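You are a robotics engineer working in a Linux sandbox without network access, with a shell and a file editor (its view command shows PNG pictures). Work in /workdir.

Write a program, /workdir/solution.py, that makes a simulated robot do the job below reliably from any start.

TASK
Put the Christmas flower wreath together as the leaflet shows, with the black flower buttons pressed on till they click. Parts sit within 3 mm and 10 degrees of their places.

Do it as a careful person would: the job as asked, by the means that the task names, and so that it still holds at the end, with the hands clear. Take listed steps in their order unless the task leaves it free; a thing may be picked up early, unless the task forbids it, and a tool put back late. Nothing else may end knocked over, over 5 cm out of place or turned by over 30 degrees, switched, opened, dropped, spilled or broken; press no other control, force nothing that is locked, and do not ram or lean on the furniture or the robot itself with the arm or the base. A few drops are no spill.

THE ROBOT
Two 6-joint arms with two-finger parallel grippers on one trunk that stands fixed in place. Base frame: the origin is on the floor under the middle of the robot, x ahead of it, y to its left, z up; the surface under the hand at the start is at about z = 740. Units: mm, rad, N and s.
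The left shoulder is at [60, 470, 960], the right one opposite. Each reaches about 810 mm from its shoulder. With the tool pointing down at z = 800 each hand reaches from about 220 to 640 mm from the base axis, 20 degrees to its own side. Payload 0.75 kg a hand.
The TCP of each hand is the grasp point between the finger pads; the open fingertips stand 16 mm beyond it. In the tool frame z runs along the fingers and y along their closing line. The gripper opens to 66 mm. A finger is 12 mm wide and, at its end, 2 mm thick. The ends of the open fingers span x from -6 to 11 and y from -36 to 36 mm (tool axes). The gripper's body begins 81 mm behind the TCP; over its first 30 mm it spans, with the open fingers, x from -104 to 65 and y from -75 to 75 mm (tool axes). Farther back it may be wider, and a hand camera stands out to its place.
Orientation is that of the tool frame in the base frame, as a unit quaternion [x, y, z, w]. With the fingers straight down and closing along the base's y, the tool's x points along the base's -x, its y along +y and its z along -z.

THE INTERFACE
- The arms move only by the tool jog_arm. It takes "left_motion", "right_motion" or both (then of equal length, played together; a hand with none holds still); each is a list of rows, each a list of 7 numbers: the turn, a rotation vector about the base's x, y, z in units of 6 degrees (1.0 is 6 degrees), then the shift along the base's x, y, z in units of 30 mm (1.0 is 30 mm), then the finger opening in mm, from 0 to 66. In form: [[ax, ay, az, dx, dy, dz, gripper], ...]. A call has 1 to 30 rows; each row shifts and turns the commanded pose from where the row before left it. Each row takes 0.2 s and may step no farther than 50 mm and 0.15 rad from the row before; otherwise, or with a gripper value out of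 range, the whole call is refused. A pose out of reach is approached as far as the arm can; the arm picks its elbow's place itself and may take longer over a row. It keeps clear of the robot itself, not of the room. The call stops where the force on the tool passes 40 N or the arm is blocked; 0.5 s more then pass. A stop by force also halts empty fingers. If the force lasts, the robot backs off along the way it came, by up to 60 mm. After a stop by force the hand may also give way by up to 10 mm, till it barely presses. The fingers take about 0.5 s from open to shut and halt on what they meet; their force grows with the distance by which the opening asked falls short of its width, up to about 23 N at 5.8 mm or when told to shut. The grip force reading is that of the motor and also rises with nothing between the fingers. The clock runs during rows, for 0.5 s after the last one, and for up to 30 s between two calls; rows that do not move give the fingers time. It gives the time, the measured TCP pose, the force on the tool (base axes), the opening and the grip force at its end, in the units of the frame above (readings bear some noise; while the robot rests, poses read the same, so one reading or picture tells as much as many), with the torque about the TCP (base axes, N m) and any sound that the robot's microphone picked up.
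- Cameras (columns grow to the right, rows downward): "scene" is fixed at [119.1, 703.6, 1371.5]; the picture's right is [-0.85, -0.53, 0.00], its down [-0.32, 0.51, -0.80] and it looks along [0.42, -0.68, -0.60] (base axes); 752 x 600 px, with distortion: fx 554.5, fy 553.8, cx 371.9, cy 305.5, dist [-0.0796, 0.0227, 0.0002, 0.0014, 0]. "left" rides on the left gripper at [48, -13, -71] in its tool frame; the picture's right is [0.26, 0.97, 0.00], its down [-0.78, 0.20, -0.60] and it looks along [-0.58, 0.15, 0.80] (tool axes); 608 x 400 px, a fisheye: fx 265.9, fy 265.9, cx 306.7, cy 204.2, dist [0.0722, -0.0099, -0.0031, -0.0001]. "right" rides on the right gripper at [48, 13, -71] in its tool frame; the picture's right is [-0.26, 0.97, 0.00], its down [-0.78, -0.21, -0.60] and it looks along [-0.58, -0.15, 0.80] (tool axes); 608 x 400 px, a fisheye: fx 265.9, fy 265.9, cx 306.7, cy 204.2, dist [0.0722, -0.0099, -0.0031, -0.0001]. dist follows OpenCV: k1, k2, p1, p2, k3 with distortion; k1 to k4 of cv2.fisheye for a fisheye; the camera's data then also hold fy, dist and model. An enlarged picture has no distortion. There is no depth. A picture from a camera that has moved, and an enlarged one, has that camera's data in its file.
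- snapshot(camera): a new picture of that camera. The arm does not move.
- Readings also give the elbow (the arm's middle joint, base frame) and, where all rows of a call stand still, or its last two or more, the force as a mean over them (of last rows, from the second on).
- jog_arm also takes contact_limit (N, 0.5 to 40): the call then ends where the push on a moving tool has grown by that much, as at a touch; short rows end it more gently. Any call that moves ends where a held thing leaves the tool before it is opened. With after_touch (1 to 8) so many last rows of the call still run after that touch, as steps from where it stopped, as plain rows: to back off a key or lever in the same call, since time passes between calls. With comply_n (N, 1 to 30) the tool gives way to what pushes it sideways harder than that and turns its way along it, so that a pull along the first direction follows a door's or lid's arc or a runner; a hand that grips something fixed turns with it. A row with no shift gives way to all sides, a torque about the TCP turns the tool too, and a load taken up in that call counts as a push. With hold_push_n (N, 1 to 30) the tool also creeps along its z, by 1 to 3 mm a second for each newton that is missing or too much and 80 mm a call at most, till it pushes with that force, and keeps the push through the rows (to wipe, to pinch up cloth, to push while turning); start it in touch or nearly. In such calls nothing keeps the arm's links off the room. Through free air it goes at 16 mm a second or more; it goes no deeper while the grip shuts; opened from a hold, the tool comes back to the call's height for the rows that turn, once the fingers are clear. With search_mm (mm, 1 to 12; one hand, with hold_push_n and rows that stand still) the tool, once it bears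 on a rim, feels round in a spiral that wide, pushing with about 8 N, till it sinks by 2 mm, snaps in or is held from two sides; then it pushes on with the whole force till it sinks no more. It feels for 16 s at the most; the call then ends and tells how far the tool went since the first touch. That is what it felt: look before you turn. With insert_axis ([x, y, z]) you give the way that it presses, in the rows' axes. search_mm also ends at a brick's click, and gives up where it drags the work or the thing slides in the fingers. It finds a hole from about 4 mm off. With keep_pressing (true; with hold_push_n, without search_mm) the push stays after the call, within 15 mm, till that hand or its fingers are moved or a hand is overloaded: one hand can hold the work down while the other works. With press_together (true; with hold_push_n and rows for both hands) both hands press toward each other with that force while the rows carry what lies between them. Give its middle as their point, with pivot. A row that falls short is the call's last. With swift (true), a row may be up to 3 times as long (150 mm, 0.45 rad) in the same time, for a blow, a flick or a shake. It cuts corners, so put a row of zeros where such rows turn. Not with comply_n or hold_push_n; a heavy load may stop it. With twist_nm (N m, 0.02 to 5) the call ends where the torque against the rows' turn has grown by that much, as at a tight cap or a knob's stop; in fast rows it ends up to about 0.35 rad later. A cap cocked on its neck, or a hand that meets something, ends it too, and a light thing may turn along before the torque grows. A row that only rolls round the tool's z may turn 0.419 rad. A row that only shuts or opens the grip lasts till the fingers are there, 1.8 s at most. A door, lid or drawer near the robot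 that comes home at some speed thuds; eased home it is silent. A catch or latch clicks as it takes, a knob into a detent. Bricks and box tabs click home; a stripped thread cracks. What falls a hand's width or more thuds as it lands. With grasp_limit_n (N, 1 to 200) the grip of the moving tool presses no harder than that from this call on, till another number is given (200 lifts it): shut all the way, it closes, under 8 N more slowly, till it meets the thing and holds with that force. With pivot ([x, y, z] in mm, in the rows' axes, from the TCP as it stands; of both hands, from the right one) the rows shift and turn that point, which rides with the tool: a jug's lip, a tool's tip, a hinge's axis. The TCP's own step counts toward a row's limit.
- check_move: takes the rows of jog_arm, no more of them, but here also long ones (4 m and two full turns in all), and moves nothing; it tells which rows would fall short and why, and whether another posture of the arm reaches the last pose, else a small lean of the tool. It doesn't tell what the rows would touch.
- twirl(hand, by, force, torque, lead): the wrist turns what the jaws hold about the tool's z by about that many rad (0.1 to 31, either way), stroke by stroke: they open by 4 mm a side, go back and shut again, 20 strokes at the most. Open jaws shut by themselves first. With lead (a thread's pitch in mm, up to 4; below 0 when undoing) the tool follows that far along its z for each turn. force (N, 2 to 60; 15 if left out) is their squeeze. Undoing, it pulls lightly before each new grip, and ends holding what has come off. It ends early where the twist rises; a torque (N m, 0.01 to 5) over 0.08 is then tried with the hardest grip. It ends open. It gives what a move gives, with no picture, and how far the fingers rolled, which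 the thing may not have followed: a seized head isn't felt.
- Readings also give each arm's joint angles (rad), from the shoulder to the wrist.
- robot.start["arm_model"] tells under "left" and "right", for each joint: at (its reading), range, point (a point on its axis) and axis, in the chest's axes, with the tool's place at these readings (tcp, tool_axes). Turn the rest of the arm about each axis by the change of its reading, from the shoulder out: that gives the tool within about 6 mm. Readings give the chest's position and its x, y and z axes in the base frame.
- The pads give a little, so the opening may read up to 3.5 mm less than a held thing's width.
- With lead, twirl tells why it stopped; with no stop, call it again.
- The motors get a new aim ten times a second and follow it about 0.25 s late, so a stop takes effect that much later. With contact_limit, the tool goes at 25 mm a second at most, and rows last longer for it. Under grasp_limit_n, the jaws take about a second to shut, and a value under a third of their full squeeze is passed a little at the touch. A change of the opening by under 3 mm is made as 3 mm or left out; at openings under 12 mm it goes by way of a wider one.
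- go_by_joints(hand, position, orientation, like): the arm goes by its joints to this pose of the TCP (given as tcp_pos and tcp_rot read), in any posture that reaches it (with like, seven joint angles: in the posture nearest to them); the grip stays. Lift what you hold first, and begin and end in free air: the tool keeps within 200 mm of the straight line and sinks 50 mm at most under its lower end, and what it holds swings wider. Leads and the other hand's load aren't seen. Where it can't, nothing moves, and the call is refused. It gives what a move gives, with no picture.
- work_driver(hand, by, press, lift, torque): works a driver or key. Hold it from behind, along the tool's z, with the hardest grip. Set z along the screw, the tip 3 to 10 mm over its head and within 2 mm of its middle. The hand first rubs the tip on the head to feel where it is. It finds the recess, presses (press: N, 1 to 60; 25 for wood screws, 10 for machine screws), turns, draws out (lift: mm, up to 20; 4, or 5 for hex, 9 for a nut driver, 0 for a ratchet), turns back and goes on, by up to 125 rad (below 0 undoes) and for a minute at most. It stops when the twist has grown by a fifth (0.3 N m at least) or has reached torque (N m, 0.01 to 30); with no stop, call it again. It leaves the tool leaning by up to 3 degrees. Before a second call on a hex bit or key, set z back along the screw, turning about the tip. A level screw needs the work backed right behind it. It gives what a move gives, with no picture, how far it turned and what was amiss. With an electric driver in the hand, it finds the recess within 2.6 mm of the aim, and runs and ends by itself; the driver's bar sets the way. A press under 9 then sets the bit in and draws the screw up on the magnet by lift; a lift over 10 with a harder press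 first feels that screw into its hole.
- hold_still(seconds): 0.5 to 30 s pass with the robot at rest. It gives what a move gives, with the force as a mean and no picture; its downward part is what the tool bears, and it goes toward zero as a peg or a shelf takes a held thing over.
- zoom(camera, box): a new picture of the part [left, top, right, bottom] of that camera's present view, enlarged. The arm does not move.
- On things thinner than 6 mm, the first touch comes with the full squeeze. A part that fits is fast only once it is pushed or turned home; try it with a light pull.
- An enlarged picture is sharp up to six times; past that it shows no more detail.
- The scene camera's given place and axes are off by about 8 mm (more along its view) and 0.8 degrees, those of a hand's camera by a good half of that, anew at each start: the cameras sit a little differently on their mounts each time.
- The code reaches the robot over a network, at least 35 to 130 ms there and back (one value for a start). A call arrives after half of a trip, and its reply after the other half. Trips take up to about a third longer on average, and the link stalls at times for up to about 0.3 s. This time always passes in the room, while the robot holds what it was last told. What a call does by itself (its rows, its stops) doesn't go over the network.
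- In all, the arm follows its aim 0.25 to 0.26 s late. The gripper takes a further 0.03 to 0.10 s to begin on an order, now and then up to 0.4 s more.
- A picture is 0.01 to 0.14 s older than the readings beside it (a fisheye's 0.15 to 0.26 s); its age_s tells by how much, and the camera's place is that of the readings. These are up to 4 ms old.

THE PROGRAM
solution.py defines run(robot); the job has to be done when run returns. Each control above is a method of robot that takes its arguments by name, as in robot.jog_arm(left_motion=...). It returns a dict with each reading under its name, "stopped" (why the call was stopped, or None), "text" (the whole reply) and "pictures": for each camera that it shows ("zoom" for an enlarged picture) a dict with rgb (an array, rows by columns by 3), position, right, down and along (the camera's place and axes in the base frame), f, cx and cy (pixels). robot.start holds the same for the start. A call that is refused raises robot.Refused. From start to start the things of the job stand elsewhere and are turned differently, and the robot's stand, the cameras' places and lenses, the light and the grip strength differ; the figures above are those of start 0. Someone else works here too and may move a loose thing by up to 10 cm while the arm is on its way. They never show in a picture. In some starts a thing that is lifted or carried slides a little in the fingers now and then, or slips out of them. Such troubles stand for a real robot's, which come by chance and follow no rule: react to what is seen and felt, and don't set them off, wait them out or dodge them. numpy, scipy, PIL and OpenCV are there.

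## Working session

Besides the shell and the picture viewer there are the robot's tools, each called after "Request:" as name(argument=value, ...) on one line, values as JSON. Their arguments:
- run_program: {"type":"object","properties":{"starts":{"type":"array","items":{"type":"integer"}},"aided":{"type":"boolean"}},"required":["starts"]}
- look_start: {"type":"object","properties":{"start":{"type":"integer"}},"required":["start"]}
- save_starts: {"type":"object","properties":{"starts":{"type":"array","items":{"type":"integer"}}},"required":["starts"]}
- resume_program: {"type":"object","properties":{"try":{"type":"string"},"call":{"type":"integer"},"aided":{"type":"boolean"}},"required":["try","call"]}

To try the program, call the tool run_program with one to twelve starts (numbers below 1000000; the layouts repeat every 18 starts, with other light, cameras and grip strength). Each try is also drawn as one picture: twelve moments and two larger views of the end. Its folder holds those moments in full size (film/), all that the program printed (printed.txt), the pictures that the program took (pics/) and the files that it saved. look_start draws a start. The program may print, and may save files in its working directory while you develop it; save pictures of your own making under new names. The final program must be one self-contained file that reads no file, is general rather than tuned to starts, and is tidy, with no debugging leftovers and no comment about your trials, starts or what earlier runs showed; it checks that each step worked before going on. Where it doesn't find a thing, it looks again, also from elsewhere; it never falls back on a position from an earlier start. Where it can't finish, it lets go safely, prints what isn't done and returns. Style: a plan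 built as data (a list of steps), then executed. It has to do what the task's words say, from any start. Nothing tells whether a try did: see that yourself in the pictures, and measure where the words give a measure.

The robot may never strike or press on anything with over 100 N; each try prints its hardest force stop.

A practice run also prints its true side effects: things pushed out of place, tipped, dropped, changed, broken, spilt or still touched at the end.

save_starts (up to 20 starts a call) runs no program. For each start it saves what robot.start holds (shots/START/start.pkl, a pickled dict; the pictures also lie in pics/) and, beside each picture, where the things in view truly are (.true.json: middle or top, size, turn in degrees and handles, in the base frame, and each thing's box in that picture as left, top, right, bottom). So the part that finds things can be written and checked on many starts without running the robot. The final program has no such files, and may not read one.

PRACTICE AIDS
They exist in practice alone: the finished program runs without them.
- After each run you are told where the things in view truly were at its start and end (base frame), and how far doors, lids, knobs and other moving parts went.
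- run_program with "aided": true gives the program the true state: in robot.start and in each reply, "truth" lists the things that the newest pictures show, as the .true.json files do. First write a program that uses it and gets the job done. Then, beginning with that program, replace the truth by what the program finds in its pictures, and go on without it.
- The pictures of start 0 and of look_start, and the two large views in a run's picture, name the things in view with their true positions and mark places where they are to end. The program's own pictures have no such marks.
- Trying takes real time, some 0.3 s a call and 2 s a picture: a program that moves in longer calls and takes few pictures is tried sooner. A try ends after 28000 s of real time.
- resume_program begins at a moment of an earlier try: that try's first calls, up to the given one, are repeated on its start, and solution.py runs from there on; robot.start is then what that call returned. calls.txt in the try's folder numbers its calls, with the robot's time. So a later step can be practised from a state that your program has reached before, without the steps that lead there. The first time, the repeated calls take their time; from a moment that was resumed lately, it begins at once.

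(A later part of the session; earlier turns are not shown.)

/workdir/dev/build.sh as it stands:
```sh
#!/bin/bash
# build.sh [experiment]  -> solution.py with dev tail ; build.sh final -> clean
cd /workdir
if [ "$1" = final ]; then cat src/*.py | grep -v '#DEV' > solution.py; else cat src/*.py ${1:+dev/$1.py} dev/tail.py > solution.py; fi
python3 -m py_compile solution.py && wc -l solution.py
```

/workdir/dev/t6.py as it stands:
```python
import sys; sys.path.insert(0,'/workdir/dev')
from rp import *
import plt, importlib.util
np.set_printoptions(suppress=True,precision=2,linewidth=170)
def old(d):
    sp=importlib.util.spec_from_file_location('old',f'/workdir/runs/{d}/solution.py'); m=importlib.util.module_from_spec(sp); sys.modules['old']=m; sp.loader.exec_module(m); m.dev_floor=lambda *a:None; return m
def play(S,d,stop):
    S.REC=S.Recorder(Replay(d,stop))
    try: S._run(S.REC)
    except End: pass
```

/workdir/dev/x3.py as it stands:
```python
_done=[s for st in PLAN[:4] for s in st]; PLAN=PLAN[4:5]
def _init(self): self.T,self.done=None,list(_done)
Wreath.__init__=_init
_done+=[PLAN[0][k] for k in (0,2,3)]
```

```bash
cd /workdir; cat src/30_vision.py src/40_find.py
```

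```text
# ---------------------------------------------------------------- pictures and fitting

def sample(image, uv):
    return cv2.remap(image, np.ascontiguousarray(uv, np.float32), None, cv2.INTER_LINEAR,
                     borderMode=cv2.BORDER_REPLICATE)


class View:
    """A picture with its camera's pose T and a mask of the pixels that show the room."""

    def __init__(self, picture, T):
        self.rgb = np.asarray(picture["rgb"])
        self.f, self.centre = picture["f"], np.array([picture["cx"], picture["cy"]])
        self.fisheye = np.array(picture["dist"]) if picture.get("model") == "fisheye" else None
        self.T = T
        self.mask = np.ones(self.rgb.shape[:2], np.uint8)
        if self.fisheye is not None:
            rows, columns = np.indices(self.mask.shape)
            self.mask[np.hypot(columns - self.centre[0], rows - self.centre[1]) > 300] = 0
        self.slopes = {}

    def project(self, points):
        c = (points - self.T[:3, 3]) @ self.T[:3, :3]
        if self.fisheye is None:
            return self.centre + self.f * c[..., :2] / np.maximum(c[..., 2:], 0.5)
        r = np.hypot(c[..., 0], c[..., 1]) + 1e-9
        angle = np.arctan2(r, c[..., 2])
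        bent = angle * np.polyval(np.r_[self.fisheye[::-1], 1], np.minimum(angle, 1.4) ** 2)
        return self.centre + c[..., :2] * (self.f * bent / r)[..., None]

    def shows(self, uv):
        height, width = self.mask.shape
        u, v = np.round(uv[..., 0]).astype(int), np.round(uv[..., 1]).astype(int)
        inside = (u > 2) & (u < width - 3) & (v > 2) & (v < height - 3)
        return inside & (self.mask[v * inside, u * inside] > 0)

    def without(self, bodies, T):
        """The same view with convex bodies at the pose T masked out."""
        view = copy.copy(self)
        view.mask = self.mask.copy()
        for body in bodies:
            hull = cv2.convexHull(np.int32(self.project(apply(T, body))))
            cv2.fillConvexPoly(view.mask, hull, 0)
            cv2.polylines(view.mask, [hull], True, 0, 7)
        return view

    def gradient(self, blur):
        if blur not in self.slopes:
            image = cv2.GaussianBlur(np.float32(self.rgb), (0, 0), blur)
            self.slopes[blur] = [cv2.Sobel(image, -1, dx, 1 - dx, scale=blur * 0.31) for dx in (1, 0)]
        return self.slopes[blur]

    def from_above(self, points):
        """Colours and visibility of a grid of points."""
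        uv = self.project(points)
        return np.float32(sample(self.rgb, uv)), self.shows(uv)

    def colour(self, points):
        colours, seen = self.from_above(points[None])
        return np.median(colours[seen], 0) if seen.sum() > 2 else np.full(3, np.nan)


def grid(centre, half, z, step):
    ticks = np.arange(-half, half + step / 2, step)
    x, y = np.meshgrid(centre[0] + ticks, centre[1] + ticks)
    return np.dstack([x, y, np.full_like(x, z)])


def match(view, model, T, slack):
    """Seeks each model edge along its normal, about slack mm to either side.

    Gives for each point: where it is, the offset found and its change with the point's place
    (both in units of the slack), the confidence in that edge, and the model's weight.
    """
    rows = model(apply(inv(T), view.T[:3, 3]))
    rows = rows[(rows[:, 12] > 0) & view.shows(view.project(apply(T, rows[:, :3])))]
    if len(rows) < 3:
        return np.zeros((0, 9))
    points, shade = apply(T, rows[:, :3]), rows[:, 9:12]
    uv = view.project(points)
    change = np.stack([(view.project(points + 0.05 * e) - uv) / 0.05 for e in np.eye(3)], 2)
    tangent, outward = (np.einsum("nij,nj->ni", change, rows[:, k:k + 3] @ T[:3, :3].T) for k in (3, 6))
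    tangent /= norm(tangent, axis=1)[:, None] + 1e-9
    normal = tangent[:, ::-1] * [1, -1]
    normal *= np.sign((outward * normal).sum(1))[:, None]

    width = max(slack * view.f / np.median(norm(points - view.T[:3, 3], axis=1)), 1.0)
    blur = 0.8 if width < 2.5 and view.f < 500 else 1.5 if width < 8 else 3.0
    reach = np.ceil(4.4 * width / blur) + 1
    steps = np.arange(-reach, reach + 1) * blur / 2
    probes = uv[:, None] + normal[:, None] * steps[:, None]
    gx, gy = (sample(g, probes) for g in view.gradient(blur))

    def contrast(direction):
        g = gx * direction[:, None, :1] + gy * direction[:, None, 1:]
        return np.where(shade.any(1)[:, None], -(g * shade[:, None]).sum(2), norm(g, axis=2))

    across = contrast(normal)
    strength = np.maximum(across - 1.2 * abs(contrast(tangent)), 0)[:, 1:-1]
    strength *= (across[:, 1:-1] >= across[:, :-2]) & (across[:, 1:-1] > across[:, 2:])
    strength *= view.shows(probes[:, 1:-1])
    peak = (strength / (strength + 15) * np.exp(-0.3 * (steps[1:-1] / width) ** 2)).argmax(1)
    each = np.arange(len(rows))
    a, b, c = (across[each, peak + k] for k in range(3))
    found = steps[peak + 1] + blur / 2 * np.clip((a - c) / 2 / np.minimum(a - 2 * b + c, -1e-6), -0.5, 0.5)
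    confidence = strength[each, peak] ** 2 / (strength[each, peak] ** 2 + 8 ** 2)
    return np.c_[points, found / width, np.einsum("ni,nij->nj", normal, change) / width,
                 confidence, rows[:, 12]]


@dataclass
class Fit:
    T: np.ndarray
    quality: float = 0.0    # share of the visible model edges that were found
    support: float = 0.0    # their number
    doubt: tuple = (np.inf,) * 6


def best(fits):
    return max(fits, key=lambda found: found.quality)


FINE, SHARP = (1.2, 0.7, 0.4, 0.3, 0.3), (0.2, 0.15, 0.15)      # slacks in mm, round by round


def fit(model, guess, view, slacks, prior):
    """Fits a model's pose; prior holds how far each shift and turn may be off the guess."""
    T, stiffness = guess, np.diag(1 / np.square(prior, dtype=float))
    for slack in slacks:
        m = match(view, model, T, slack)
        if not len(m):
            return Fit(T)
        J = np.c_[m[:, 4:7], np.cross(m[:, :3] - T[:3, 3], m[:, 4:7])]
        error, trust = m[:, 3], m[:, 7] * m[:, 8]
        pull, step = stiffness @ offset(T, guess), np.zeros(6)
        for scale in (1.5, 1, 0.7, 0.5, 0.5):
            weight = trust / (1 + ((error - J @ step) / scale) ** 2) ** 2
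            information = J.T @ (J * weight[:, None]) + stiffness
            step = np.linalg.solve(information, J.T @ (weight * error) - pull)
        T = moved(T, step)
    support = trust[abs(error - J @ step) < 1].sum()
    return Fit(T, support / m[:, 8].sum(), support, np.sqrt(np.diag(np.linalg.inv(information))))


# ---------------------------------------------------------------- finding things

def outline_cue(view, model, points, yaws, blur):
    """For each point of a level grid: how well a flat model fits there, and at which yaw."""
    image, seen = view.from_above(points)
    step = points[0, 1, 0] - points[0, 0, 0]
    image = cv2.GaussianBlur(image, (0, 0), 0.8)
    slope = (cv2.Sobel(image, -1, 1, 0) + 1j * cv2.Sobel(image, -1, 0, 1)) / 8
    field = (slope ** 2).sum(2) / ((abs(slope) ** 2).sum(2) + 5 ** 2) * ndimage.binary_erosion(seen, iterations=2)
    field = [cv2.GaussianBlur(np.float32(part), (0, 0), blur) for part in (field.real, field.imag)]
    rows = model(UP * 350)
    rows = rows[rows[:, 12] > 0]
    half = int(norm(rows[:, :2], axis=1).max() / step) + 2
    scores = []
    for yaw in yaws:
        place = (rows[:, 0] + 1j * rows[:, 1]) * np.exp(1j * yaw) / step + half * (1 + 1j)
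        template = np.zeros((2 * half + 1,) * 2, complex)
        np.add.at(template, (np.round(place.imag).astype(int), np.round(place.real).astype(int)),
                  ((rows[:, 6] + 1j * rows[:, 7]) * np.exp(1j * yaw)) ** 2 / len(rows))
        scores.append(sum(cv2.filter2D(f, -1, np.float32(t), borderType=cv2.BORDER_CONSTANT)
                          for f, t in zip(field, (template.real, template.imag))))
    return np.max(scores, 0), np.asarray(yaws)[np.argmax(scores, 0)]


def flat_cue(kind, view, points, face=1):
    yaws = np.arange(0, 2 * pi / kind.symmetry - 0.01, radians(7.5))
    return outline_cue(view, lambda eye: kind.edges(face * eye), points + UP * (kind.height - 2), yaws, 0.8)


def dark_cue(kind, view, points):
    """Dark spots of a button's size on a light ground."""
    image, seen = view.from_above(points + UP * 7)
    light, step = image.max(2) * seen + 200.0 * ~seen, points[0, 1, 0] - points[0, 0, 0]
    spot = cv2.GaussianBlur(light, (0, 0), 3.5 / step)
    size = int(15 / step) * 2 + 1
    ground = cv2.morphologyEx(spot, cv2.MORPH_CLOSE, cv2.getStructuringElement(cv2.MORPH_ELLIPSE, (size, size)))
    return (1 - spot / (ground + 10)) * 0.6 - 0.1, np.zeros_like(light)


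def redness(colour):
    return (colour[..., 0] - colour[..., 1]) / (colour[..., 0] + colour[..., 1] + 10)


def red_cue(kind, view, points):
    """Places where an upright post would be red from foot to top."""
    layers = [view.from_above(points + UP * z) for z in np.linspace(12, CANDLE_TOP, 6)]
    red = np.mean([np.clip(redness(image) * 10 - 1.7, 0, 1) * seen for image, seen in layers], 0)
    score = cv2.GaussianBlur(red, (0, 0), 6 / (points[0, 1, 0] - points[0, 0, 0]))
    return score - 0.2, np.zeros_like(score)


def peaks(score, spacing, least, count):
    top = np.argwhere((score == ndimage.maximum_filter(score, int(spacing))) & (score > least))
    return sorted(map(tuple, top), key=lambda at: -score[at])[:count]


def petal_colour(view, T):
    spots = repeated(5, [(21.5, 2, 0, 0), (19, 5, 0, 0), (18.5, 3, 0, 0)])
    red, green, blue = view.colour(apply(T, np.c_[spots[:, :2], np.full(len(spots), 8)]))
    if green > red and blue > red:
        return "teal"
    warmth = (green - blue) / (red - blue + 1e-6)
    note('colour',red,green,blue,warmth)  #DEV
    return "pink" if warmth < 0.1 else "orange" if warmth < 0.54 else "yellow"


@dataclass(frozen=True, eq=False)
class Kind:
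    name: str
    edges: Callable
    cue: Callable
    least: float            # quality of fit that tells it from other things
    symmetry: int           # 0: round
    discs: tuple            # its shape from above: x and radius of each disc
    height: float
    rests: tuple            # heights of its underside where it may lie, the usual one first
    grips: tuple            # upright poses of the hand on it
    width: float            # between the fingers
    slants: tuple = (0,)    # degrees by which the hand may lean back to reach it
    bore: float = 0         # radius of a hole that the camera can look through
    hover: float = 40       # how far above it the fingertips wait for a close look
    aside: float = 0        # how far beside the usual grip it can also be held
    tips: tuple = ()        # pitches of the hand, in degrees, to take it lying and to leave it standing

    @property
    def radius(self):
        return max(x + r for x, r in self.discs)

    def posts(self, T):
        levels = [self.height] if T[2, 2] > 0.95 else np.linspace(0, self.height, 8)
        return [(*p[:2], r + 0.5, p[2] + r * norm(T[:2, 2]))
                for x, r in self.discs for p in apply(T, [(x, 0, z) for z in levels])]

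    def middle(self, T):
        return apply(T, UP * self.height / 2)

    def bodies(self):
        if self.bore:
            hoop = lathe([(self.bore, 0), (self.bore, self.height), (self.radius, 2), (self.radius, 7)])
            return [np.roll(hoop.reshape(4, -1, 3), k, 1)[:, :4].reshape(-1, 3) for k in range(0, 48, 3)]
        return [lathe([(r, 0), (r, self.height)]) + (x, 0, 0) for x, r in self.discs]

    def tilted(self, T, turn):
        """A pose turned about the part's middle."""
        return pose(*self.middle(T)) @ frame(rot(turn) @ T[:3, :3], 0) @ pose(z=-self.height / 2)

    def turned_over(self, T):
        return T @ frame(np.diag([1, -1, -1]), UP * self.height)

    def settled(self, T, within=0.1):
        """A pose set right where the part nearly stands, lies or stands on its head."""
        tilt = norm(lean(T)) + 1e-9
        error = wrap(tilt, pi / 2)
        return self.tilted(T, -lean(T) * error / tilt) if abs(error) < within else T

    def is_gripped(self, gap):
        return -4.5 < gap - self.width < (6 if self.aside else 2)

    def turns(self):
        count = self.symmetry or 24
        return [pose(yaw=2 * pi * k / count) for k in range(count)]


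LEAF = Kind("leaf pair", leaf_edges, flat_cue, 0.38, 2, ((-24, 14.5), (0, 11), (24, 14.5)), 8, (STAND, TABLE + 2),
            (pose(z=2),), 21, aside=20)
FLOWER = Kind("flower", flower_edges, flat_cue, 0.38, 5, ((0, 25),), 8, (STAND, TABLE + 2),
              (pose(1.85, 0, 2, pi / 2), pose(1.85, 0, 2, -pi / 2)), 46.3, (0, 10))
BUTTON = Kind("button", button_edges, dark_cue, 0.4, 0, ((0, 8.5),), 15, (BOARD - 2,),
              (pose(z=4.2),), 16, tips=((-33, 30), (30, -35), (-22, 33), (22, -40)))
COLLAR = Kind("collar", collar_edges, flat_cue, 0.35, 6, ((0, 29.5),), 10, (STAND, TABLE + 2),
              (pose(z=2),), 49, (0, 15), bore=15)
CANDLE = Kind("candle", candle_edges, red_cue, 0.36, 0, ((0, 10.5),), 93, (BOARD,),
              (pose(z=48),), 21, (22, 32), hover=22, tips=((-42, 48), (33, -57)))


@dataclass(eq=False)
class Part:
    kind: Kind
    T: np.ndarray
    colour: str = None
    side: str = None        # the arm whose camera gave its pose

    @property
    def face_down(self):
        return self.kind.symmetry > 0 and self.T[2, 2] < 0


def is_button(view, found, lenient):
    """Tells a button from a cup's hollow, a shadow or a print: it is grey, on a lighter ground.

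    With lenient, a part of it may merge with the dark wall of the ring.
    """
    body, ground = (view.colour(apply(found.T, lathe([(radius, 7)]))) for radius in (5, 15))
    outlined, darkness = (0.45, 0.65) if lenient else (0.62, 0.5)
    return found.quality > outlined and np.ptp(body) < 10 + 0.15 * body.max() and body.max() < darkness * ground.max()


def is_bare(view, kind, T):
    """Whether a part shows the colour of bare wood within its edges."""
    rows = kind.edges(apply(inv(T), view.T[:3, 3]))
    red, green, blue = view.colour(apply(T, rows[:, :3] - 2 * rows[:, 6:9]))
    return red > green > blue


def find_parts(view, kind, centre, half, z, count, askew=False, lenient=False):
    """The parts of a kind that a view shows around a place; askew: also flat ones that lie tilted."""
    step = max(0.8, 1.1 * norm(np.r_[centre[:2], z] - view.T[:3, 3]) / 266)
    points = grid(centre, half + kind.radius, z, step)
    cues, tilt = [kind.cue(kind, view, points)], 0.02
    if askew and kind.symmetry:
        cues, tilt = cues + [flat_cue(kind, view, points, -1)], 0.15
    model, slack = (button_outline, 1.3) if kind is BUTTON else (kind.edges, 0.5)
    slacks, prior = (3 * step, 2 * step, step, step, slack), (8, 8, 8, tilt, tilt, 0.2)
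    parts = []
    for guess in (pose(*points[at], yaws[at]) for score, yaws in cues for at in peaks(score, 20 / step, 0.13, count)):
        found = fit(model, guess, view, slacks, prior)
        if kind.symmetry and found.quality < 0.65:
            back = fit(model, kind.turned_over(guess), view, slacks, prior)
            if back.quality > max(0.5, 1.25 * found.quality) and is_bare(view, kind, back.T):
                found = back
        if found.support > 25 and (is_button(view, found, lenient) if kind is BUTTON else found.quality > kind.least):
            coloured = kind is FLOWER and found.T[2, 2] > 0
            parts.append(Part(kind, found.T, petal_colour(view, found.T) if coloured else None))
            note('found',kind.name,parts[-1].colour,ps(found.T),found.quality)  #DEV
    return parts


def fallen_candles(view, centre, half):
    """The candles that a view shows lying around a place."""
    points = grid(centre, half + 50, BOARD + CANDLE_RADIUS, 1.5)
    image, seen = view.from_above(points)
    labels, count = ndimage.label(ndimage.binary_opening(seen & (redness(image) > 0.22), iterations=3))
    parts = []
    for patch in (points[labels == k + 1] for k in range(count)):
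        if not 350 < len(patch) < 1300:
            continue
        axis = np.linalg.svd(patch - patch.mean(0), full_matrices=False)[2][0]
        guesses = [pose(*patch.mean(0), np.arctan2(axis[1], axis[0]) + turn, pi / 2) @ pose(z=-37) for turn in (0, pi)]
        found = best(refit(CANDLE, T, view, 10, True, 0.15) for T in guesses)
        note('fallen',len(patch),ps(found.T),found.quality)  #DEV
        if found.quality > 0.5 and found.support > 40:
            parts.append(Part(CANDLE, found.T))
    return parts


def refit(kind, guess, view, doubt, whole=False, tilt=0.03):
    """Fits a part near a guess whose place is known to about doubt mm."""
    model = whole_candle_edges if whole and kind is CANDLE else kind.edges
    slacks = tuple(s for s in (4, 2.5, 1.5) if s < doubt) + FINE + (SHARP if view.fisheye is None else ())
    return fit(model, guess, view, slacks, (doubt,) * 3 + (tilt, tilt, 0.12))


def refit_or(kind, guess, others, view, doubt, whole=False):
    """Fits a part near a guess or, where that fits poorly, near the best of some others."""
    found = refit(kind, guess, view, doubt, whole)
    if found.quality > 0.6:
        return found
    other = best(refit(kind, T, view, 5, whole, 0.1) for T in others)
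    note('slid?',found.quality,other.quality)  #DEV
    return other if other.quality > found.quality + 0.08 else found


def button_pose(view, middle):
    """Fits a button in an enlarged view, whether it stands, lies or stands on its head."""
    sight = (middle - view.T[:3, 3]) / (middle[2] - view.T[2, 3])
    places = [middle + sight * (z - middle[2]) for z in TABLE + np.arange(2, 27, 6)]
    ways = [(0, 0), (0, pi)] + [(yaw, pi / 2) for yaw in np.arange(12) * pi / 6]
    prior = 3, 3, 4, 0.025, 0.025, 0.3
    rough = [fit(button_edges, pose(*place, *way) @ pose(z=-7.5), view, slacks, prior)
             for place in places for way in ways for slacks in ((1.6, 1, 0.6, 0.4), (3, 2, 1.2, 0.7, 0.4))]
    fits = [fit(button_edges, f.T, view, (0.6, 0.4, 0.3) + SHARP, prior)
            for f in sorted(rough, key=lambda f: -f.quality)[:12]]
    note('ways',np.array([[f.quality,f.T[2,2]] for f in fits]).T.ravel())  #DEV
    return best(fits)


class Wreath:
    """The ring's pose, with x towards the bow, and the steps whose parts sit on it."""

    def __init__(self):
        self.T, self.done = None, []

    def posts(self, T=np.eye(4)):
        posts = [(*apply(T, np.r_[xy, 0])[:2], radius, T[2, 3] + top)
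                 for places, radius, top in ((CUPS, 14, CUP_HEIGHT), (PEGS, 4, PEG_HEIGHT)) for xy in places]
        return posts + [post for step in self.done for post in step.kind.posts(T @ step.seat)]

    def bodies(self):
        return [lathe([(RING_OUTER + 1, -14), (RING_OUTER + 1, 0)]), BOW] + [
            lathe([(r, 0), (r, top)]) + (x, y, 0) for x, y, r, top in self.posts()]

    def marks(self, eye):
        """The edges that tell how the ring is turned."""
        rows = [behind(np.vstack([cup_edges(eye)] + [peg_edges(peg, eye) for peg in PEGS]), eye, self.posts()[8:])]
        candles = [post for post in self.posts() if post[3] > 50]
        for seat in (step.seat[:3, 3] for step in self.done if step.kind is BUTTON):
            rows.append(behind(button_outline(eye - seat)[::2] + np.r_[seat, np.zeros(10)], eye, candles))
        return np.vstack(rows)

    def edges(self, eye):
        return np.r_[behind(band_edges(eye), eye, self.posts()), self.marks(eye)]

    def agreement(self, view, T, slack):
        m = match(view, self.marks, T, slack)
        return (m[:, 7] * m[:, 8] * np.exp(-m[:, 3] ** 2)).sum(), m[:, 8].sum()

    def turned_to_fit(self, view, T, degrees):
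        turn = max(radians(degrees), key=lambda a: self.agreement(view, T @ pose(yaw=a), 1.2)[0])
        return fit(self.edges, T @ pose(yaw=turn), view, FINE, (3, 3, 3, 0.02, 0.02, 0.03))

    def is_sound(self, view, found, support=50, excused=0):
        """Whether a fit rests on enough edges, and on enough of the marks but for some excused."""
        agreed, expected = self.agreement(view, found.T, 0.5)
        note('ring',ps(found.T),'q',found.quality,round(found.support),'marks',round(agreed),round(expected),found.doubt*np.array([1,1,1,97,97,97]))  #DEV
        return found.quality > 0.45 and found.support > support and agreed > 0.25 * expected - excused

    def track(self, view, doubt):
        """Fits the ring near its last pose, known to about doubt mm; None where it is not there."""
        if doubt < 2:
            found = fit(self.edges, self.T, view, FINE, (doubt, doubt, doubt, 0.01, 0.01, doubt / 100))
            return found if self.is_sound(view, found, 28, 8) else self.track(view, 6)
        band = fit(band_edges, self.T, view, (8, 5, 3, 2, 1.2, 0.8), (doubt,) * 3 + (0.03, 0.03, 1e-3))
        found = self.turned_to_fit(view, band.T, np.arange(-12, 12.1, 0.75))
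        return found if self.is_sound(view, found, excused=-3) else None

    def search(self, view, centre, half):
        """Seeks the ring around a place; its turn is found only to within quarter turns."""
        points = grid(centre, half + RING_OUTER, RING_TOP, 3.0)
        score, _ = outline_cue(view, band_edges, points, [0.0], 1.5)
        bands = [fit(band_edges, pose(*points[at]), view, (10, 7, 5, 3, 2, 1.2, 0.8),
                     (20, 20, 15, 0.08, 0.08, 1e-3)) for at in peaks(score, 12, 0.02, 3)]
        if not bands:
            return None
        near = 0 if self.T is None else np.degrees(heading(self.T))
        found = self.turned_to_fit(view, max(bands, key=lambda f: f.support).T, near + np.arange(-45, 45))
        return found if self.is_sound(view, found) else None


def bow_turn(view, T):
    """The turn that takes the x axis of a ring's pose to its bow; None where that is not seen."""
    spots = np.array([(r, y, -4.0) for r in (130, 135, 140) for y in (-22, -15, 15, 22)])
    red = np.nan_to_num([redness(view.colour(apply(T @ pose(yaw=k * pi / 2), spots))) for k in range(4)])
    return pose(yaw=red.argmax() * pi / 2) if (red > 0.22).sum() == 1 else None


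class Leaflet:
    """The leaflet on its stand: in the way of the hands, and full of pictures of the parts."""

    HALF, HEIGHT, LEAN = 222, 311, radians(30)
    RINGS = [(160, 199), (53, 193), (-53, 193), (-160, 193), (160, 58), (53, 53), (-53, 70), (-160, 71)]

    def __init__(self, views):
        ellipse = unit(np.arange(8) * pi / 4) * (38, 29)
        pattern = np.r_[ellipse, 0.35 * ellipse[::2], 1.75 * ellipse[1::2]]
        spots = (np.array(self.RINGS)[:, None] + pattern).reshape(-1, 2)
        self.spots = apply(pose(z=TABLE, pitch=self.LEAN), np.c_[np.zeros(len(spots)), spots])
        self.paper = np.tile(np.repeat([-1.0, 1.0], 8), len(self.RINGS))
        place = np.array([720, 0, 0.0])
        for steps, counts in (((12, 12, 0.08), (17, 27, 3)), ((3, 3, 0.02), (4, 4, 4))):
            ticks = np.meshgrid(*[np.arange(-n, n + 1) * step for step, n in zip(steps, counts)])
            guesses = place + np.stack(ticks, -1).reshape(-1, 3)
            place = guesses[self.likeness(views, guesses).argmax()]
        self.T = pose(place[0], place[1], TABLE, place[2])
        note('leaflet',place)  #DEV

    def likeness(self, views, guesses):
        """For rows of x, y and yaw: how much lighter the paper shows than the printed rings."""
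        xy = (self.spots[:, :2] @ (1, 1j)) * np.exp(1j * guesses[:, 2:]) + (guesses[:, :2] @ (1, 1j))[:, None]
        points = np.dstack([xy.real, xy.imag, np.broadcast_to(self.spots[:, 2], xy.shape)])
        total, count = 0, 0
        for view in views:
            image, seen = view.from_above(points)
            light = np.log(image[..., 2] + 25).reshape(len(guesses), -1, 16)
            seen = seen.reshape(light.shape)
            mean = (light * seen).sum(2, keepdims=True) / (seen.sum(2, keepdims=True) + 1e-9)
            total += (np.tanh(8 * (light - mean)) * seen).reshape(len(guesses), -1) @ self.paper
            count += seen.sum((1, 2))
        return total / (count + 60)

    def bodies(self):
        top = self.HEIGHT * unit(pi / 2 - self.LEAN)
        return [np.array([(k * top[0], y, k * top[1]) for k in np.linspace(0, 1, 8)
                          for y in np.linspace(-self.HALF - 8, self.HALF + 8, 8)])]

    def posts(self):
        return [(*apply(self.T, (x + 18, y, 0))[:2], 20, TABLE + (x + 10) / np.tan(self.LEAN))
                for x in range(0, 160, 20) for y in np.linspace(14 - self.HALF, self.HALF - 14, 18)]


def clutter(view, points, sharp=False):
    """Which points of a level grid a view shows, and at which of them it shows an edge.

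    With sharp, soft edges like that of the hand's own shadow do not count.
    """
    def slope(image):
        return norm(np.hypot(cv2.Sobel(image, -1, 1, 0), cv2.Sobel(image, -1, 0, 1)), axis=2) / 8

    image, seen = view.from_above(points)
    image = np.log(cv2.GaussianBlur(image, (0, 0), 0.7) + 25)
    ray = points - view.T[:3, 3]
    seen = ndimage.binary_erosion(seen, iterations=2) & (norm(ray[..., :2], axis=2) < -1.4 * ray[..., 2])
    edge = seen & (slope(image) > 0.055)
    if sharp:
        edge &= slope(image - cv2.GaussianBlur(image, (0, 0), 2.5)) > 0.032
    return seen, edge
```

```bash
cd /workdir; cat dev/tail.py; cat dev/rp.py | head -80
```

```text
# ================= development only
import pickle, time, traceback
class Recorder:
    def __init__(s, robot):
        s.r=robot; s.start=robot.start; s.Refused=robot.Refused; s.log=[]; s.n=0
        s.first=s.strip(robot.start)
    def strip(s, reply):
        r=dict(reply)
        if r.get('pictures'): r['pictures']={k:{a:b for a,b in p.items() if a!='rgb'} for k,p in r['pictures'].items()}
        return r
    def __getattr__(s, name):
        def call(**k):
            s.n+=1
            try: reply=getattr(s.r,name)(**k)
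            except s.Refused as e:
                s.log.append((name,k,str(e))); note('REFUSED',name,e); raise
            s.log.append((name,k,s.strip(reply))); s.t=reply.get('time_s',s.__dict__.get('t',0))
            if reply.get('stopped') or any('out of reach' in a for a in reply): note('STOP',name,reply['stopped'],[a for a in reply if 'reach' in a])
            return reply
        return call
REC=None; NOTES=[]
def note(*a):
    s=' '.join(np.array2string(x,precision=2,suppress_small=True,max_line_width=200) if isinstance(x,np.ndarray) else '%.2f'%x if isinstance(x,float) else str(x) for x in a)
    s='[%d %.0f] '%(REC.n,REC.__dict__.get('t',0))+s if REC else s
    NOTES.append(s)
    if ECHO: print(s)
ECHO=False
def ps(T): return np.r_[T[:3,3],np.degrees(np.r_[lean(T)[:2],heading(T)])]
_run=run
def run(robot):
    global REC
    REC=Recorder(robot); t0=time.process_time()
    try: _run(REC)
    except Exception:
        note(traceback.format_exc()); print(traceback.format_exc()[-600:])
    finally:
        note('cpu',time.process_time()-t0)
        if not ECHO:
            pickle.dump((REC.first,REC.log),open('log.pkl','wb')); open('notes.txt','w').write('\n'.join(NOTES)+'\n')
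def dev_floor(floor,T):
    im=np.dstack([np.where(floor.seen,255,150)]*3).astype(np.uint8); im[floor.distance==0]=(0,0,200); im[floor.edges]=0
    cv2.circle(im,(180,180),61,(0,160,0)); cv2.imwrite(('/workdir/pics/' if ECHO else '')+'floor%03d.png'%REC.n,im[::-1])
"replay helpers"
import pickle,cv2,numpy as np,glob,sys,os
sys.path[:0]=['/workdir','/workdir/dev']
class End(BaseException): pass
class Refused(Exception): pass
def load(d):
    first,log=pickle.load(open(f'/workdir/runs/{d}/log.pkl','rb')); return first,log
def pic(f,meta):
    p=dict(meta); p['rgb']=cv2.imread(f)[:,:,::-1].copy(); return p
class Replay:
    Refused=Refused
    def __init__(s,d,stop=None,base=0):
        s.d=d; s.start,s.log=load(d); s.i=0; s.stop=stop or len(s.log); s.k=0
        n=sum(len(r.get('pictures') or ()) for _,_,r in s.log if not isinstance(r,str))
        s.files=sorted(glob.glob(f'/workdir/runs/{d}/pics/*.png'),key=lambda f:int(os.path.basename(f).split('_')[0]))[-n:]
    def __getattr__(s,name):
        def call(**k):
            if s.i>=s.stop: raise End()
            n,kk,r=s.log[s.i]; s.i+=1
            if n!=name: print('DIVERGED at',s.i,n,name); raise End()
            if isinstance(r,str): raise Refused(r)
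            r=dict(r)
            if r.get('pictures'): r['pictures']={c:pic(s.files[s.k],m) for c,m in r['pictures'].items()}; s.k+=1
            return r
        return call
def draw(S,v,model,T,im=None,k=1,col=(255,0,255)):
    if im is None: im=cv2.resize(v.rgb[:,:,::-1],None,fx=k,fy=k,interpolation=cv2.INTER_CUBIC)
    E=model(S.apply(S.inv(T),v.T[:3,3])); uv=v.project(S.apply(T,E[:,:3])); ok=(E[:,12]>0)&v.shows(uv)
    for u in (uv[ok]+.5)*k-.5: cv2.circle(im,(int(u[0]*16),int(u[1]*16)),11,col,-1,cv2.LINE_AA,4)
    return im
```

```bash
cd /workdir; df -h . | tail -1; nproc; ls runs | tr '\n' ' '; ls runs/050_start504; diff -r dev/src_050 src; cat dev/harv3.py; cat dev/stage.sh; ls dev/x*.py; cat dev/x6.py
```

```text
/dev/vda        252G   14G   68G  17% /
2
001_start0 003_start0 004_start0 005_start0 005_start1 005_start10 005_start11 005_start2 005_start3 005_start4 005_start5 005_start6 005_start7 005_start8 005_start9 007_start17 008_start1 008_start2 008_start3 009_start0 009_start1 009_start2 009_start3 009_start4 009_start5 009_start6 009_start7 009_start8 010_start7 011_start7 012_start7 013_start0 013_start12 013_start15 013_start28 013_start5 013_start9 014_start0 015_start0 016_start0 017_start0 018_start0 019_start0 020_start0 021_start15 021_start28 022_start15 023_start15 024_start15 025_start15 026_start0 027_start0 028_start0 029_start101 029_start102 029_start103 029_start104 029_start105 029_start106 030_start108 030_start109 030_start110 030_start111 030_start112 030_start114 030_start115 030_start116 030_start117 030_start118 030_start120 030_start123 031_start112 031_start120 032_start104 032_start108 032_start111 032_start115 032_start117 032_start120 032_start131 032_start137 032_start139 032_start140 032_start142 032_start143 033_start115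 034_start0 034_start4 034_start9 035_start0 036_start199 036_start200 036_start201 036_start202 036_start204 036_start205 036_start206 036_start208 036_start211 036_start212 036_start213 036_start215 037_start115 038_start115 039_start306 039_start307 039_start308 039_start309 039_start310 039_start311 039_start312 039_start313 039_start315 039_start317 039_start319 039_start321 040_start310 041_start312 042_start313 043_start313 044_start311 045_start307 046_start321 047_start414 047_start415 047_start416 047_start419 047_start420 047_start421 047_start423 047_start425 047_start426 047_start427 047_start428 047_start430 048_start416 049_start416 050_start504 050_start506 050_start507 050_start508 050_start511 050_start512 050_start513 050_start514 050_start516 050_start517 050_start519 050_start521 051_start612 051_start613 051_start614 051_start617 051_start618 051_start622 051_start623 051_start625 051_start626 051_start627 051_start628 051_start629 052_start726 052_start727 052_start728 052_start729 052_start730 052_start731 052_start732 052_start733 052_start734 052_start735 052_start736 052_start737 calls.txt
film
film.png
floor065.png
floor170.png
floor360.png
floor531.png
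floor727.png
floor876.png
floor956.png
log.pkl
notes.txt
pics
printed.txt
solution.py
diff -r dev/src_050/10_head.py src/10_head.py
9a10
> from contextlib import contextmanager
diff -r dev/src_050/50_arm.py src/50_arm.py
209c209,210
<             free = self.trace(self.sweep(self.reading, descent[0], 20) + descent[1:])
---
>             if not self.trace(self.sweep(self.reading, descent[0], 20) + descent[1:]):
>                 raise Trouble("the hand was stopped on its way down")
221,222c222,223
<             if not free or (attempt and short > (3.8 if bears else 5.5)):
<                 raise Trouble("the hand was stopped on its way down")
---
>             if attempt and short > (3.8 if bears else 5.5):
>                 raise Trouble("the hand does not get down far enough")
diff -r dev/src_050/60_slide.py src/60_slide.py
56c56
< def plan_slide(floor, wreath, arms, seats, reach):
---
> def plan_slide(floor, wreath, arms, seats, reach, setbacks):
60c60
<     or None where no slide helps.
---
>     or None where no slide helps. Grips at the hand poses in setbacks are shunned.
99c99,100
<         awkward = 4 * (arm is not arms[0]) + 0.6 * max(0, 6 - closed) + abs(hand).max(1) / 60
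---
>         tried = sum(apart(wreath.T @ grip, T) < 12 for T in setbacks)
>         awkward = 4 * (arm is not arms[0]) + 6 * tried + 0.6 * max(0, 6 - closed) + abs(hand).max(1) / 60
diff -r dev/src_050/70_job.py src/70_job.py
52,53c52,53
<         self.grasp = None       # the hand's pose for the pick that is under way
<         self.setbacks = []      # such poses of picks that went wrong
---
>         self.grasp = None       # the hand's pose for the grip that is under way
>         self.setbacks = []      # such poses of grips that went wrong
56a57,65
>     @contextmanager
>     def noting_setback(self):
>         """Remembers the grip that is under way if it goes wrong, so that another one is tried."""
>         try:
>             yield
>         except Trouble:
>             self.setbacks.append(self.grasp)
>             raise
> 
78c87,88
<             raise Trouble("the arm was stopped on its way")
---
>             dropped = self.held and "left the tool" in str(arm.reply["stopped"])
>             raise Trouble(f"the {self.held.kind.name} has slipped out" if dropped else "the arm was stopped on its way")
188,189c198,199
<         arm.opening = OPEN
<         self.travel(raised(wreath.T @ grip, 55))
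---
>         arm.opening, self.grasp = OPEN, wreath.T @ grip
>         self.travel(raised(self.grasp, 55))
231a242
>         seats, reach = [step.seat for step in steps], seat_reach(steps[0].kind.slants[0])
233c244
<             plan = plan_slide(floor, self.wreath, arms, [s.seat for s in steps], seat_reach(steps[0].kind.slants[0]))
---
>             plan = plan_slide(floor, self.wreath, arms, seats, reach, self.setbacks)
238c249,250
<             self.slide_ring(grip, slide)
---
>             with self.noting_setback():
>                 self.slide_ring(grip, slide)
688c700
<         try:
---
>         with self.noting_setback():
690,692d701
<         except Trouble:
<             self.setbacks.append(self.grasp)
<             raise
749a759
>                 print(f"Setback: {setback}.")
"harv3.py run: replays a run, keeps see_part views, seat checks and held views"
import sys; sys.path.insert(0,'/workdir/dev')
from t6 import *
import pickle
d=sys.argv[1]; S=old(d); out={'see':[],'seat':[],'held':[],'stock':[]}; last={}
def pack(v):
    x=dict(v.__dict__); x['slopes']={}; x['rgb']=cv2.imencode('.png',v.rgb)[1]; x['mask']=cv2.imencode('.png',v.mask)[1]; x['T']=v.T.copy(); return x
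ol,sp,seated,sh,sg=S.Arm.look,S.Bench.see_part,S.Bench.is_seated,S.Bench.see_held,S.Bench.sight_parts
steps=[s for st in S.PLAN for s in st]
def look(self,at=None,radius=None):
    v=ol(self,at,radius)
    if at is None: last['v']=v; last['n']=S.REC.n
    return v
def see(self,part):
    T0=part.T.copy(); ok=False
    try: sp(self,part); ok=True
    finally:
        if part.kind is S.BUTTON or not ok or self.rubble: out['see'].append((d,last['n'],part.kind.name,pack(last['v']),T0,part.T.copy() if ok else None))
def seat(self,step,view):
    r=seated(self,step,view)
    if step.kind is S.CANDLE: out['seat'].append((d,S.REC.n,pack(view),self.wreath.T@step.seat,r))
    return r
def held(self,view,whole=True):
    g=self.held.T.copy(); sh(self,view,whole)
    if self.held.kind is S.CANDLE: out['held'].append((d,S.REC.n,pack(view),self.arm.pose,g,self.held.T.copy(),whole,self.wreath.T.copy()))
def sight(self,view,kind,place,half,z,askew):
    r=sg(self,view,kind,place,half,z,askew)
    if kind is S.BUTTON and half>100: out['stock'].append((d,S.REC.n,pack(view),place,self.wreath.T.copy(),[p.T for p in r]))
    return r
S.Arm.look,S.Bench.see_part,S.Bench.is_seated,S.Bench.see_held,S.Bench.sight_parts=look,see,seat,held,sight
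play(S,d,None)
pickle.dump(out,open(f'/workdir/dev/h_g{d}.pkl','wb'))
#!/bin/bash
# stage.sh a b : build with PLAN[a:b], earlier stages taken as done
cd /workdir
cat > dev/x3.py <<EOF
_done=[s for st in PLAN[:$1] for s in st]; PLAN=PLAN[$1:$2]
def _init(self): self.T,self.done=None,list(_done)
Wreath.__init__=_init
$3
EOF
dev/build.sh x3
dev/x1.py
dev/x2.py
dev/x3.py
dev/x4.py
dev/x5.py
dev/x6.py
dev/xlib.py

# experiment: let go of some parts on the way to the ring
import random
_place=Bench.place
def place(self, step):
    arm,kind=self.arm,step.kind
    rnd=self.__dict__.setdefault('rnd',random.Random(int(self.robot.start['left_tcp_pos'][0]*10+self.robot.start['right_tcp_pos'][1]*1000)))
    dropped=self.__dict__.setdefault('dropped',set())
    if kind not in dropped and rnd.random()<CHANCE[kind]:
        dropped.add(kind)
        goal=raised(self.best_pose(self.hand_at(step),kind.width+8)[0],step.entry-step.seat[2,3]+32)
        f=rnd.random(); path=arm.sweep(arm.pose,goal,10); T=path[int(f*len(path))]
        if f>0.15: self.travel(raised(T,max(0,(TABLE+(115 if kind is CANDLE else 60))-T[2,3])))
        note('STOP (test) DROP',kind.name,step.colour,f,ps(arm.pose))
        arm.grip(kind.width+10); arm.grip(SHUT)
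    _place(self,step)
Bench.place=place
CHANCE={LEAF:.2,FLOWER:.2,BUTTON:.15,COLLAR:.25,CANDLE:.5}
```

```bash
cd /workdir; cat src/50_arm.py
```

```text
# ---------------------------------------------------------------- the arms

TIPS = frame(np.diag([-1.0, 1.0, -1.0]), (4.5, 0, 16))      # the hand's frame in the tool's
WRIST = np.array([4.5, 0, 216.0])                           # the wrist's middle in the hand's frame
FINE_REACH, FULL_REACH, ARM_LENGTH = 576.0, 588.0, 606.0    # from the shoulder to the wrist
FARTHEST = 720.0                                            # from the shoulder to a part, with a leaning hand
ROLL_LIMIT = radians(157)
OPEN, SHUT = 66.0, 0.0
RUN_UP = np.array([0, 0, 28, 0.03, 0.010, 0])               # outward, sideways, up, and the turns about these
MOST_MISS = np.array([6, 6, 6, 0.04, 0.04, 0.04])


class Level:
    """Learns, over the postures of an arm, how far the hand's read tilt and height are off."""

    def __init__(self):
        self.postures, self.errors, self.noise = np.zeros((0, 12)), np.zeros((0, 3)), np.zeros(0)
        self.weights = self.errors

    @staticmethod
    def posture(T):
        return np.r_[T[:3, 3] / 250, T[:3, :2].ravel() / 3, T[:3, 2] / 0.7]

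    def likeness(self, postures):
        distance = ((postures[:, None] - self.postures) ** 2).sum(2)
        return 0.06 ** 2 + 0.015 ** 2 * np.exp(-distance / 2) + 0.004 ** 2 * np.exp(-distance * 8)

    def learn(self, T, error, noise):
        self.postures = np.r_[self.postures[-199:], [self.posture(T)]]
        self.errors, self.noise = np.r_[self.errors[-199:], [error]], np.r_[self.noise[-199:], noise]
        self.weights = np.linalg.solve(self.likeness(self.postures) + np.diag(self.noise ** 2), self.errors)

    def error(self, T):
        return self.likeness(self.posture(T)[None])[0] @ self.weights


class Arm:
    """One arm with its camera. Poses are those of the hand's frame, with the level set right."""

    JOINTS = [0, 1, 3, 4, 5, 6]

    def __init__(self, robot, side):
        self.robot, self.side = robot, side
        start = robot.start
        model = start["arm_model"][side]
        chest = frame(np.transpose(start["chest axes"]), start["chest position"])
        axes = np.array(model["axis"])[self.JOINTS] @ chest[:3, :3].T
        self.axes = axes / norm(axes, axis=1)[:, None]
        self.pivots = apply(chest, np.array(model["point"])[self.JOINTS])
        self.zero = np.array(model["at"])[self.JOINTS]
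        tool = frame(Rotation.from_matrix(np.transpose(model["tool_axes"])).as_matrix(), model["tcp"])
        self.home = chest @ tool @ TIPS
        self.shoulder = np.r_[self.pivots[0, :2], self.pivots[1, 2]]
        self.rest = pose(300, self.shoulder[1], 985)
        self.level, self.twist, self.sounds = Level(), 0.0, []
        self.take(start)
        self.aim = self.reading
        self.sides, self.miss = np.zeros(6), np.zeros(6)
        self.opening = OPEN
        self.lens = self.mount = None

    def take(self, reply):
        self.reply = reply
        turn = Rotation.from_quat(reply[self.side + "_tcp_rot"]).as_matrix()
        self.reading = frame(turn, reply[self.side + "_tcp_pos"]) @ TIPS
        self.joints = self.solve(self.reading, np.array(reply[self.side + "_joint angles"])[self.JOINTS])
        self.gap = reply[self.side + "_finger_gap"]
        self.sounds += re.findall("snap|click|pop", str(reply.get("heard")))
        if reply.get("heard"): note('HEARD',reply["heard"])  #DEV

    # Kinematics

    def forward(self, joints):
        """The hand's pose and its change with each joint."""
        T, axes, pivots = np.eye(4), [], []
        for axis, pivot, angle in zip(self.axes, self.pivots, joints - self.zero):
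            axes.append(T[:3, :3] @ axis)
            pivots.append(apply(T, pivot))
            R = rot(axis * angle)
            T = T @ frame(R, pivot - R @ pivot)
        T = T @ self.home
        return T, np.c_[np.cross(axes, T[:3, 3] - pivots), axes].T

    def solve(self, goal, joints):
        for _ in range(30):
            T, J = self.forward(joints)
            step = np.linalg.lstsq(J, offset(goal, T), rcond=1e-7)[0]
            joints = joints + step / max(1, abs(step).max() / 0.3)
            if abs(step).max() < 1e-4:
                break
        return joints

    def bearing(self, place):
        return np.arctan2(place[..., 1] - self.shoulder[1], place[..., 0] - self.shoulder[0])

    def roll(self, T):
        return wrap(heading(T) - self.bearing(T[:3, 3]))

    def stretch(self, T):
        return norm(apply(self.as_read(T), WRIST) - self.shoulder)

    def wrist(self, T):
        """How far the hand is bent down from the line of the forearm, how far in all, and its roll."""
        x, y, z = wrist = apply(T, WRIST) - self.shoulder
        slope = np.arctan2(z, np.hypot(x, y)) - np.arccos(min(norm(wrist) / ARM_LENGTH, 1))
        R = inv(pose(yaw=np.arctan2(y, x), pitch=-slope - pi / 2)) @ T
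        bend = np.arccos(np.clip(R[2, 2], -1, 1))
        return bend * np.cos(np.arctan2(R[1, 2], R[0, 2])), bend, np.arctan2(R[2, 1], -R[2, 0])

    def winding(self, T):
        return max(abs(self.wrist(T)[2]), abs(self.roll(T)))

    def reaches(self, T, limit=FULL_REACH):
        down, bend, _ = self.wrist(T)
        return 230 < self.stretch(T) < limit and down > 0.25 and bend < 2.1 and self.winding(T) < ROLL_LIMIT

    def correction(self, reading):
        tilt_x, tilt_y, height = self.level.error(reading)
        tilt = rot(UP * self.bearing(reading[:3, 3])) @ (tilt_x, tilt_y, 0)
        return np.r_[UP * height, rotvec(rot(UP * self.twist) @ rot(tilt))]

    def as_read(self, T):
        return moved(T, -self.correction(moved(T, -self.correction(T))))

    @property
    def pose(self):
        return moved(self.reading, self.correction(self.reading))

    # Moving

    def sweep(self, start, goal, pace):
        """Poses from start to goal, in steps of pace mm, swinging about the shoulder."""
        def polar(T):
            return np.r_[norm(T[:2, 3] - self.shoulder[:2]), self.bearing(T[:3, 3]), T[2, 3],
                         self.roll(T), lean(T)]
        a, b = polar(start), polar(goal)
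        turn = norm(np.r_[b[1] - a[1] + b[3] - a[3], b[4:] - a[4:]])
        count = int(max(norm(goal[:3, 3] - start[:3, 3]) / pace, turn / min(0.12, pace / 100))) + 1
        return [frame(rot(p[4:]) @ rot(UP * (p[1] + p[3])), np.r_[self.shoulder[:2] + p[0] * unit(p[1]), p[2]])
                for p in np.linspace(a, b, count + 1)[1:]]

    def lead(self, joints):
        """How far each joint's aim has to lie beyond the joint, against its sag and friction."""
        sag = np.array([-1, max(-15.5 - 24 * joints[1], -29), -6, 0, 0, 0])
        friction = np.array([2.8, 14.7 + 9.5 * joints[1], 6.5, 2.7, 3.3, 3])
        return (sag + self.sides * friction) / 1000

    def jog(self, aims, rest=0, **options):
        """Sends aims, then rest still rows. Tells whether they all ran."""
        rows = []
        for aim in aims:
            step = offset(aim @ inv(TIPS), self.aim @ inv(TIPS))
            parts = int(max(norm(step[:3]) / 48, norm(step[3:]) / 0.145)) + 1
            rows += [np.r_[step[3:] / radians(6), step[:3] / 30] / parts] * parts
            self.aim = aim
        rows = [[*map(float, row), float(self.opening)] for row in rows + [np.zeros(6)] * rest]
        for first in range(0, len(rows), 30):
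            self.take(self.robot.jog_arm(**{self.side + "_motion": rows[first:first + 30]}, **options))
            if self.reply["stopped"] or any("out of reach" in key for key in self.reply):
                self.lose_aim()
                return False
        return True

    def lose_aim(self):
        self.sides = np.zeros(6)
        self.aim = self.forward(self.joints + self.lead(self.joints))[0]

    def renew_aim(self):
        """In free air: sends the aim as an absolute pose, since rows and stops let it drift."""
        tool = self.aim @ inv(TIPS)
        try:
            self.take(self.robot.go_by_joints(
                hand=self.side, position=tool[:3, 3].tolist(), like=list(self.reply[self.side + "_joint angles"]),
                orientation=Rotation.from_matrix(tool[:3, :3]).as_quat().tolist()))
        except self.robot.Refused:
            return
        if self.reply["stopped"]:
            self.lose_aim()

    def trace(self, readings):
        """Drives the hand through read poses, one a row, leading each joint the way it turns."""
        aims, last = [], self.joints
        for T in readings:
            joints = self.solve(T, last)
            self.sides = np.where(abs(joints - last) > 3e-4, np.sign(joints - last), self.sides)
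            aims.append(self.forward(joints + self.lead(joints))[0])
            last = joints
        return self.jog(aims, rest=1)

    def move(self, *goals, pace=25):
        stops = [self.reading, *map(self.as_read, goals)]
        return self.trace([T for a, b in zip(stops, stops[1:]) for T in self.sweep(a, b, pace)])

    def land(self, goal, tolerance, point=(0, 0, 0)):
        """Comes straight down on a pose until a point of the hand is within the tolerance.

        The joints stick and jump on small corrections, so each try is a new, eased descent in
        which the hand also rights itself and all joints keep sliding. A hand that ends short of its
        goal, and no lower for a deeper aim, bears on something and is not pressed any harder.
        """
        at = pose(*point)
        wanted = self.as_read(goal) @ at
        radial = np.kron(np.eye(2), rot(UP * self.bearing(wanted[:3, 3])))
        tries = []
        for attempt in range(5):
            aim = moved(wanted, -radial @ self.miss)
            descent = [moved(aim, radial @ RUN_UP * k) @ inv(at) for k in (1, 1, 0.72, 0.46, 0.25, 0.1, 0.02, 0)]
            if not self.trace(self.sweep(self.reading, descent[0], 20) + descent[1:]):
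                raise Trouble("the hand was stopped on its way down")
            error = offset(self.reading @ at, wanted)
            note('land',(radial.T@error)*[1,1,1,1e3,1e3,1e3],self.miss*[1,1,1,1e3,1e3,1e3])  #DEV
            sag, short = self.miss[2], error[2]
            lighter = [other for other, height in tries if other < sag - 1.1 and abs(short - height) < 0.4]
            bears = short > 1.5 and bool(lighter)
            tries.append((sag, short))
            self.miss += 0.4 * radial.T @ np.clip(error, -MOST_MISS, MOST_MISS)
            self.miss = np.clip(self.miss, -MOST_MISS, MOST_MISS)
            if bears:
                wanted, self.miss[2], tries = raised(wanted, short + 0.3), min(lighter), []
                note('bears',short)  #DEV
            if attempt and short > (3.8 if bears else 5.5):
                raise Trouble("the hand does not get down far enough")
            if norm(error[:2]) < tolerance and abs(short) < 0.5 + tolerance and norm(error[3:]) < 0.025:
                return

    def sink(self, depth, first, step):
        """Goes on straight down, in steps, until it has gone that deep or the hand stays behind."""
        aim, top = self.aim, self.reading[2, 3]
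        for sunk in np.linspace(min(first, depth), depth, max(int((depth - first) / step) + 2, 1)):
            free = self.jog([raised(aim, -z) for z in np.linspace(aim[2, 3] - self.aim[2, 3], sunk, 4)[1:]], rest=1)
            note('sink',sunk,self.reading[2,3]-top+sunk)  #DEV
            if not free or self.reading[2, 3] > top - sunk + 4:
                return

    def push(self, depth):
        """Lowers the aim, which presses on what the hand bears on. Gives the force read upward."""
        self.jog([raised(self.aim, -depth)], rest=1)
        return self.reply[self.side + "_wrist_force"][2]

    def grip(self, opening):
        self.opening = opening
        self.jog([], rest=3)

    # Looking

    def look(self, at=None, radius=None):
        """A new picture: the whole view, or that around a point enlarged."""
        if at is None:
            picture = self.robot.snapshot(camera=self.side)["pictures"][self.side]
        else:
            self.lens.T = self.pose @ self.mount
            half = np.clip(self.lens.f * radius / norm(at - self.lens.T[:3, 3]), 35, 170)
            size = np.array(self.lens.mask.shape[::-1])
            middle = np.clip(self.lens.project(np.asarray(at)), half, size - half)
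            box = np.r_[middle - half, middle + half].tolist()
            picture = self.robot.zoom(camera=self.side, box=box)["pictures"]["zoom"]
        return View(picture, self.pose @ self.mount).without(finger_bodies(self.gap), self.pose)

    def calibrate(self):
        """Finds where the camera sits on the hand, from the open fingers in its picture."""
        self.grip(OPEN)
        picture = self.robot.snapshot(camera=self.side)["pictures"][self.side]
        axes = Rotation.from_matrix(np.c_[picture["right"], picture["down"], picture["along"]])
        self.lens = View(picture, inv(self.reading) @ frame(axes.as_matrix(), picture["position"]))
        found = best(fit(lambda eye: finger_edges(self.gap, eye), pose(x, y), self.lens, (4, 3, 2) + FINE,
                         (8, 8, 8, 0.008, 0.008, 0.008)) for x in (-6, 0, 6) for y in (-4, 4))
        self.mount = inv(found.T) @ self.lens.T
        return found.quality

    def learn_level(self, found, height, view):
        """Learns from a thing that lies level at a known height; gives its pose anew."""
        before, tilt = self.pose, -lean(found.T)
        level = moved(before, np.r_[0, 0, 0, tilt]) @ inv(before) @ found.T
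        error = self.level.error(self.reading) + np.r_[
            (rot(-UP * (self.bearing(before[:3, 3]) + self.twist)) @ tilt)[:2], height - level[2, 3]]
        self.level.learn(self.reading, error, 0.002 + max(found.doubt[3:5]))
        change = self.pose @ inv(before)
        view.T = change @ view.T
        return change @ found.T

    def learn_twist(self, sightings):
        """Learns how far the read heading is off, from (hand, ring) places of a ring at rest."""
        hands, rings = (np.array(sightings) @ (1, 1j)).T
        arms, scatter = rings - hands - np.mean(rings - hands), rings - rings.mean()
        twist = -(scatter * arms.conj()).imag.sum() / ((abs(arms) ** 2).sum() + 50 ** 2)
        note('twist',np.degrees(self.twist),np.degrees(twist),abs(scatter + 1j * twist * arms))  #DEV
        if abs(scatter + 1j * twist * arms).max() < 8:
            self.twist += twist

    def vantage(self, place, distance):
        """A hand pose from which the camera looks at a place as steeply as the arm allows."""
        yaw = self.bearing(place)
        for slant in radians(np.arange(0, 60, 5)):
            T = pose(yaw=yaw, pitch=radians(17) - slant)
            eye = place + distance * np.r_[-np.sin(slant) * unit(yaw), np.cos(slant)]
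            T[:3, 3] = eye - T[:3, :3] @ (-43.5, 0, 87)
            if self.stretch(T) < FINE_REACH:
                return T
        return self.vantage(place - np.r_[40 * unit(yaw), 0], distance)


def hand_points(opening):
    """Points on the fingers, the camera and the underside of the gripper's body."""
    fingers = [finger_point(opening, side, far, outer, height) for side in (1, -1) for far in (0, 1)
               for outer in (0, 1) for height in (0, 6, 14, 25, 40, 55, 70)]
    knuckles = [(-23, side * (opening / 2 + y), 58) for side in (1, -1) for y in (7, 17, 28)]
    camera = [(x, y, 74) for x in (-66, -50, -34) for y in range(-32, 33, 16)]
    body = [(x, y, 95) for x in range(-60, 109, 21) for y in range(-75, 76, 25)]
    return np.vstack([fingers, knuckles, camera, body])


def clearance(points, posts):
    """The least distance from points to upright cylinders (x, y, radius, top)."""
    posts = np.reshape(posts, (-1, 4))
    beside = norm(points[:, None, :2] - posts[:, :2], axis=2) - posts[:, 2]
    return np.maximum(beside, points[:, 2:] - posts[:, 3]).min(initial=100)
```

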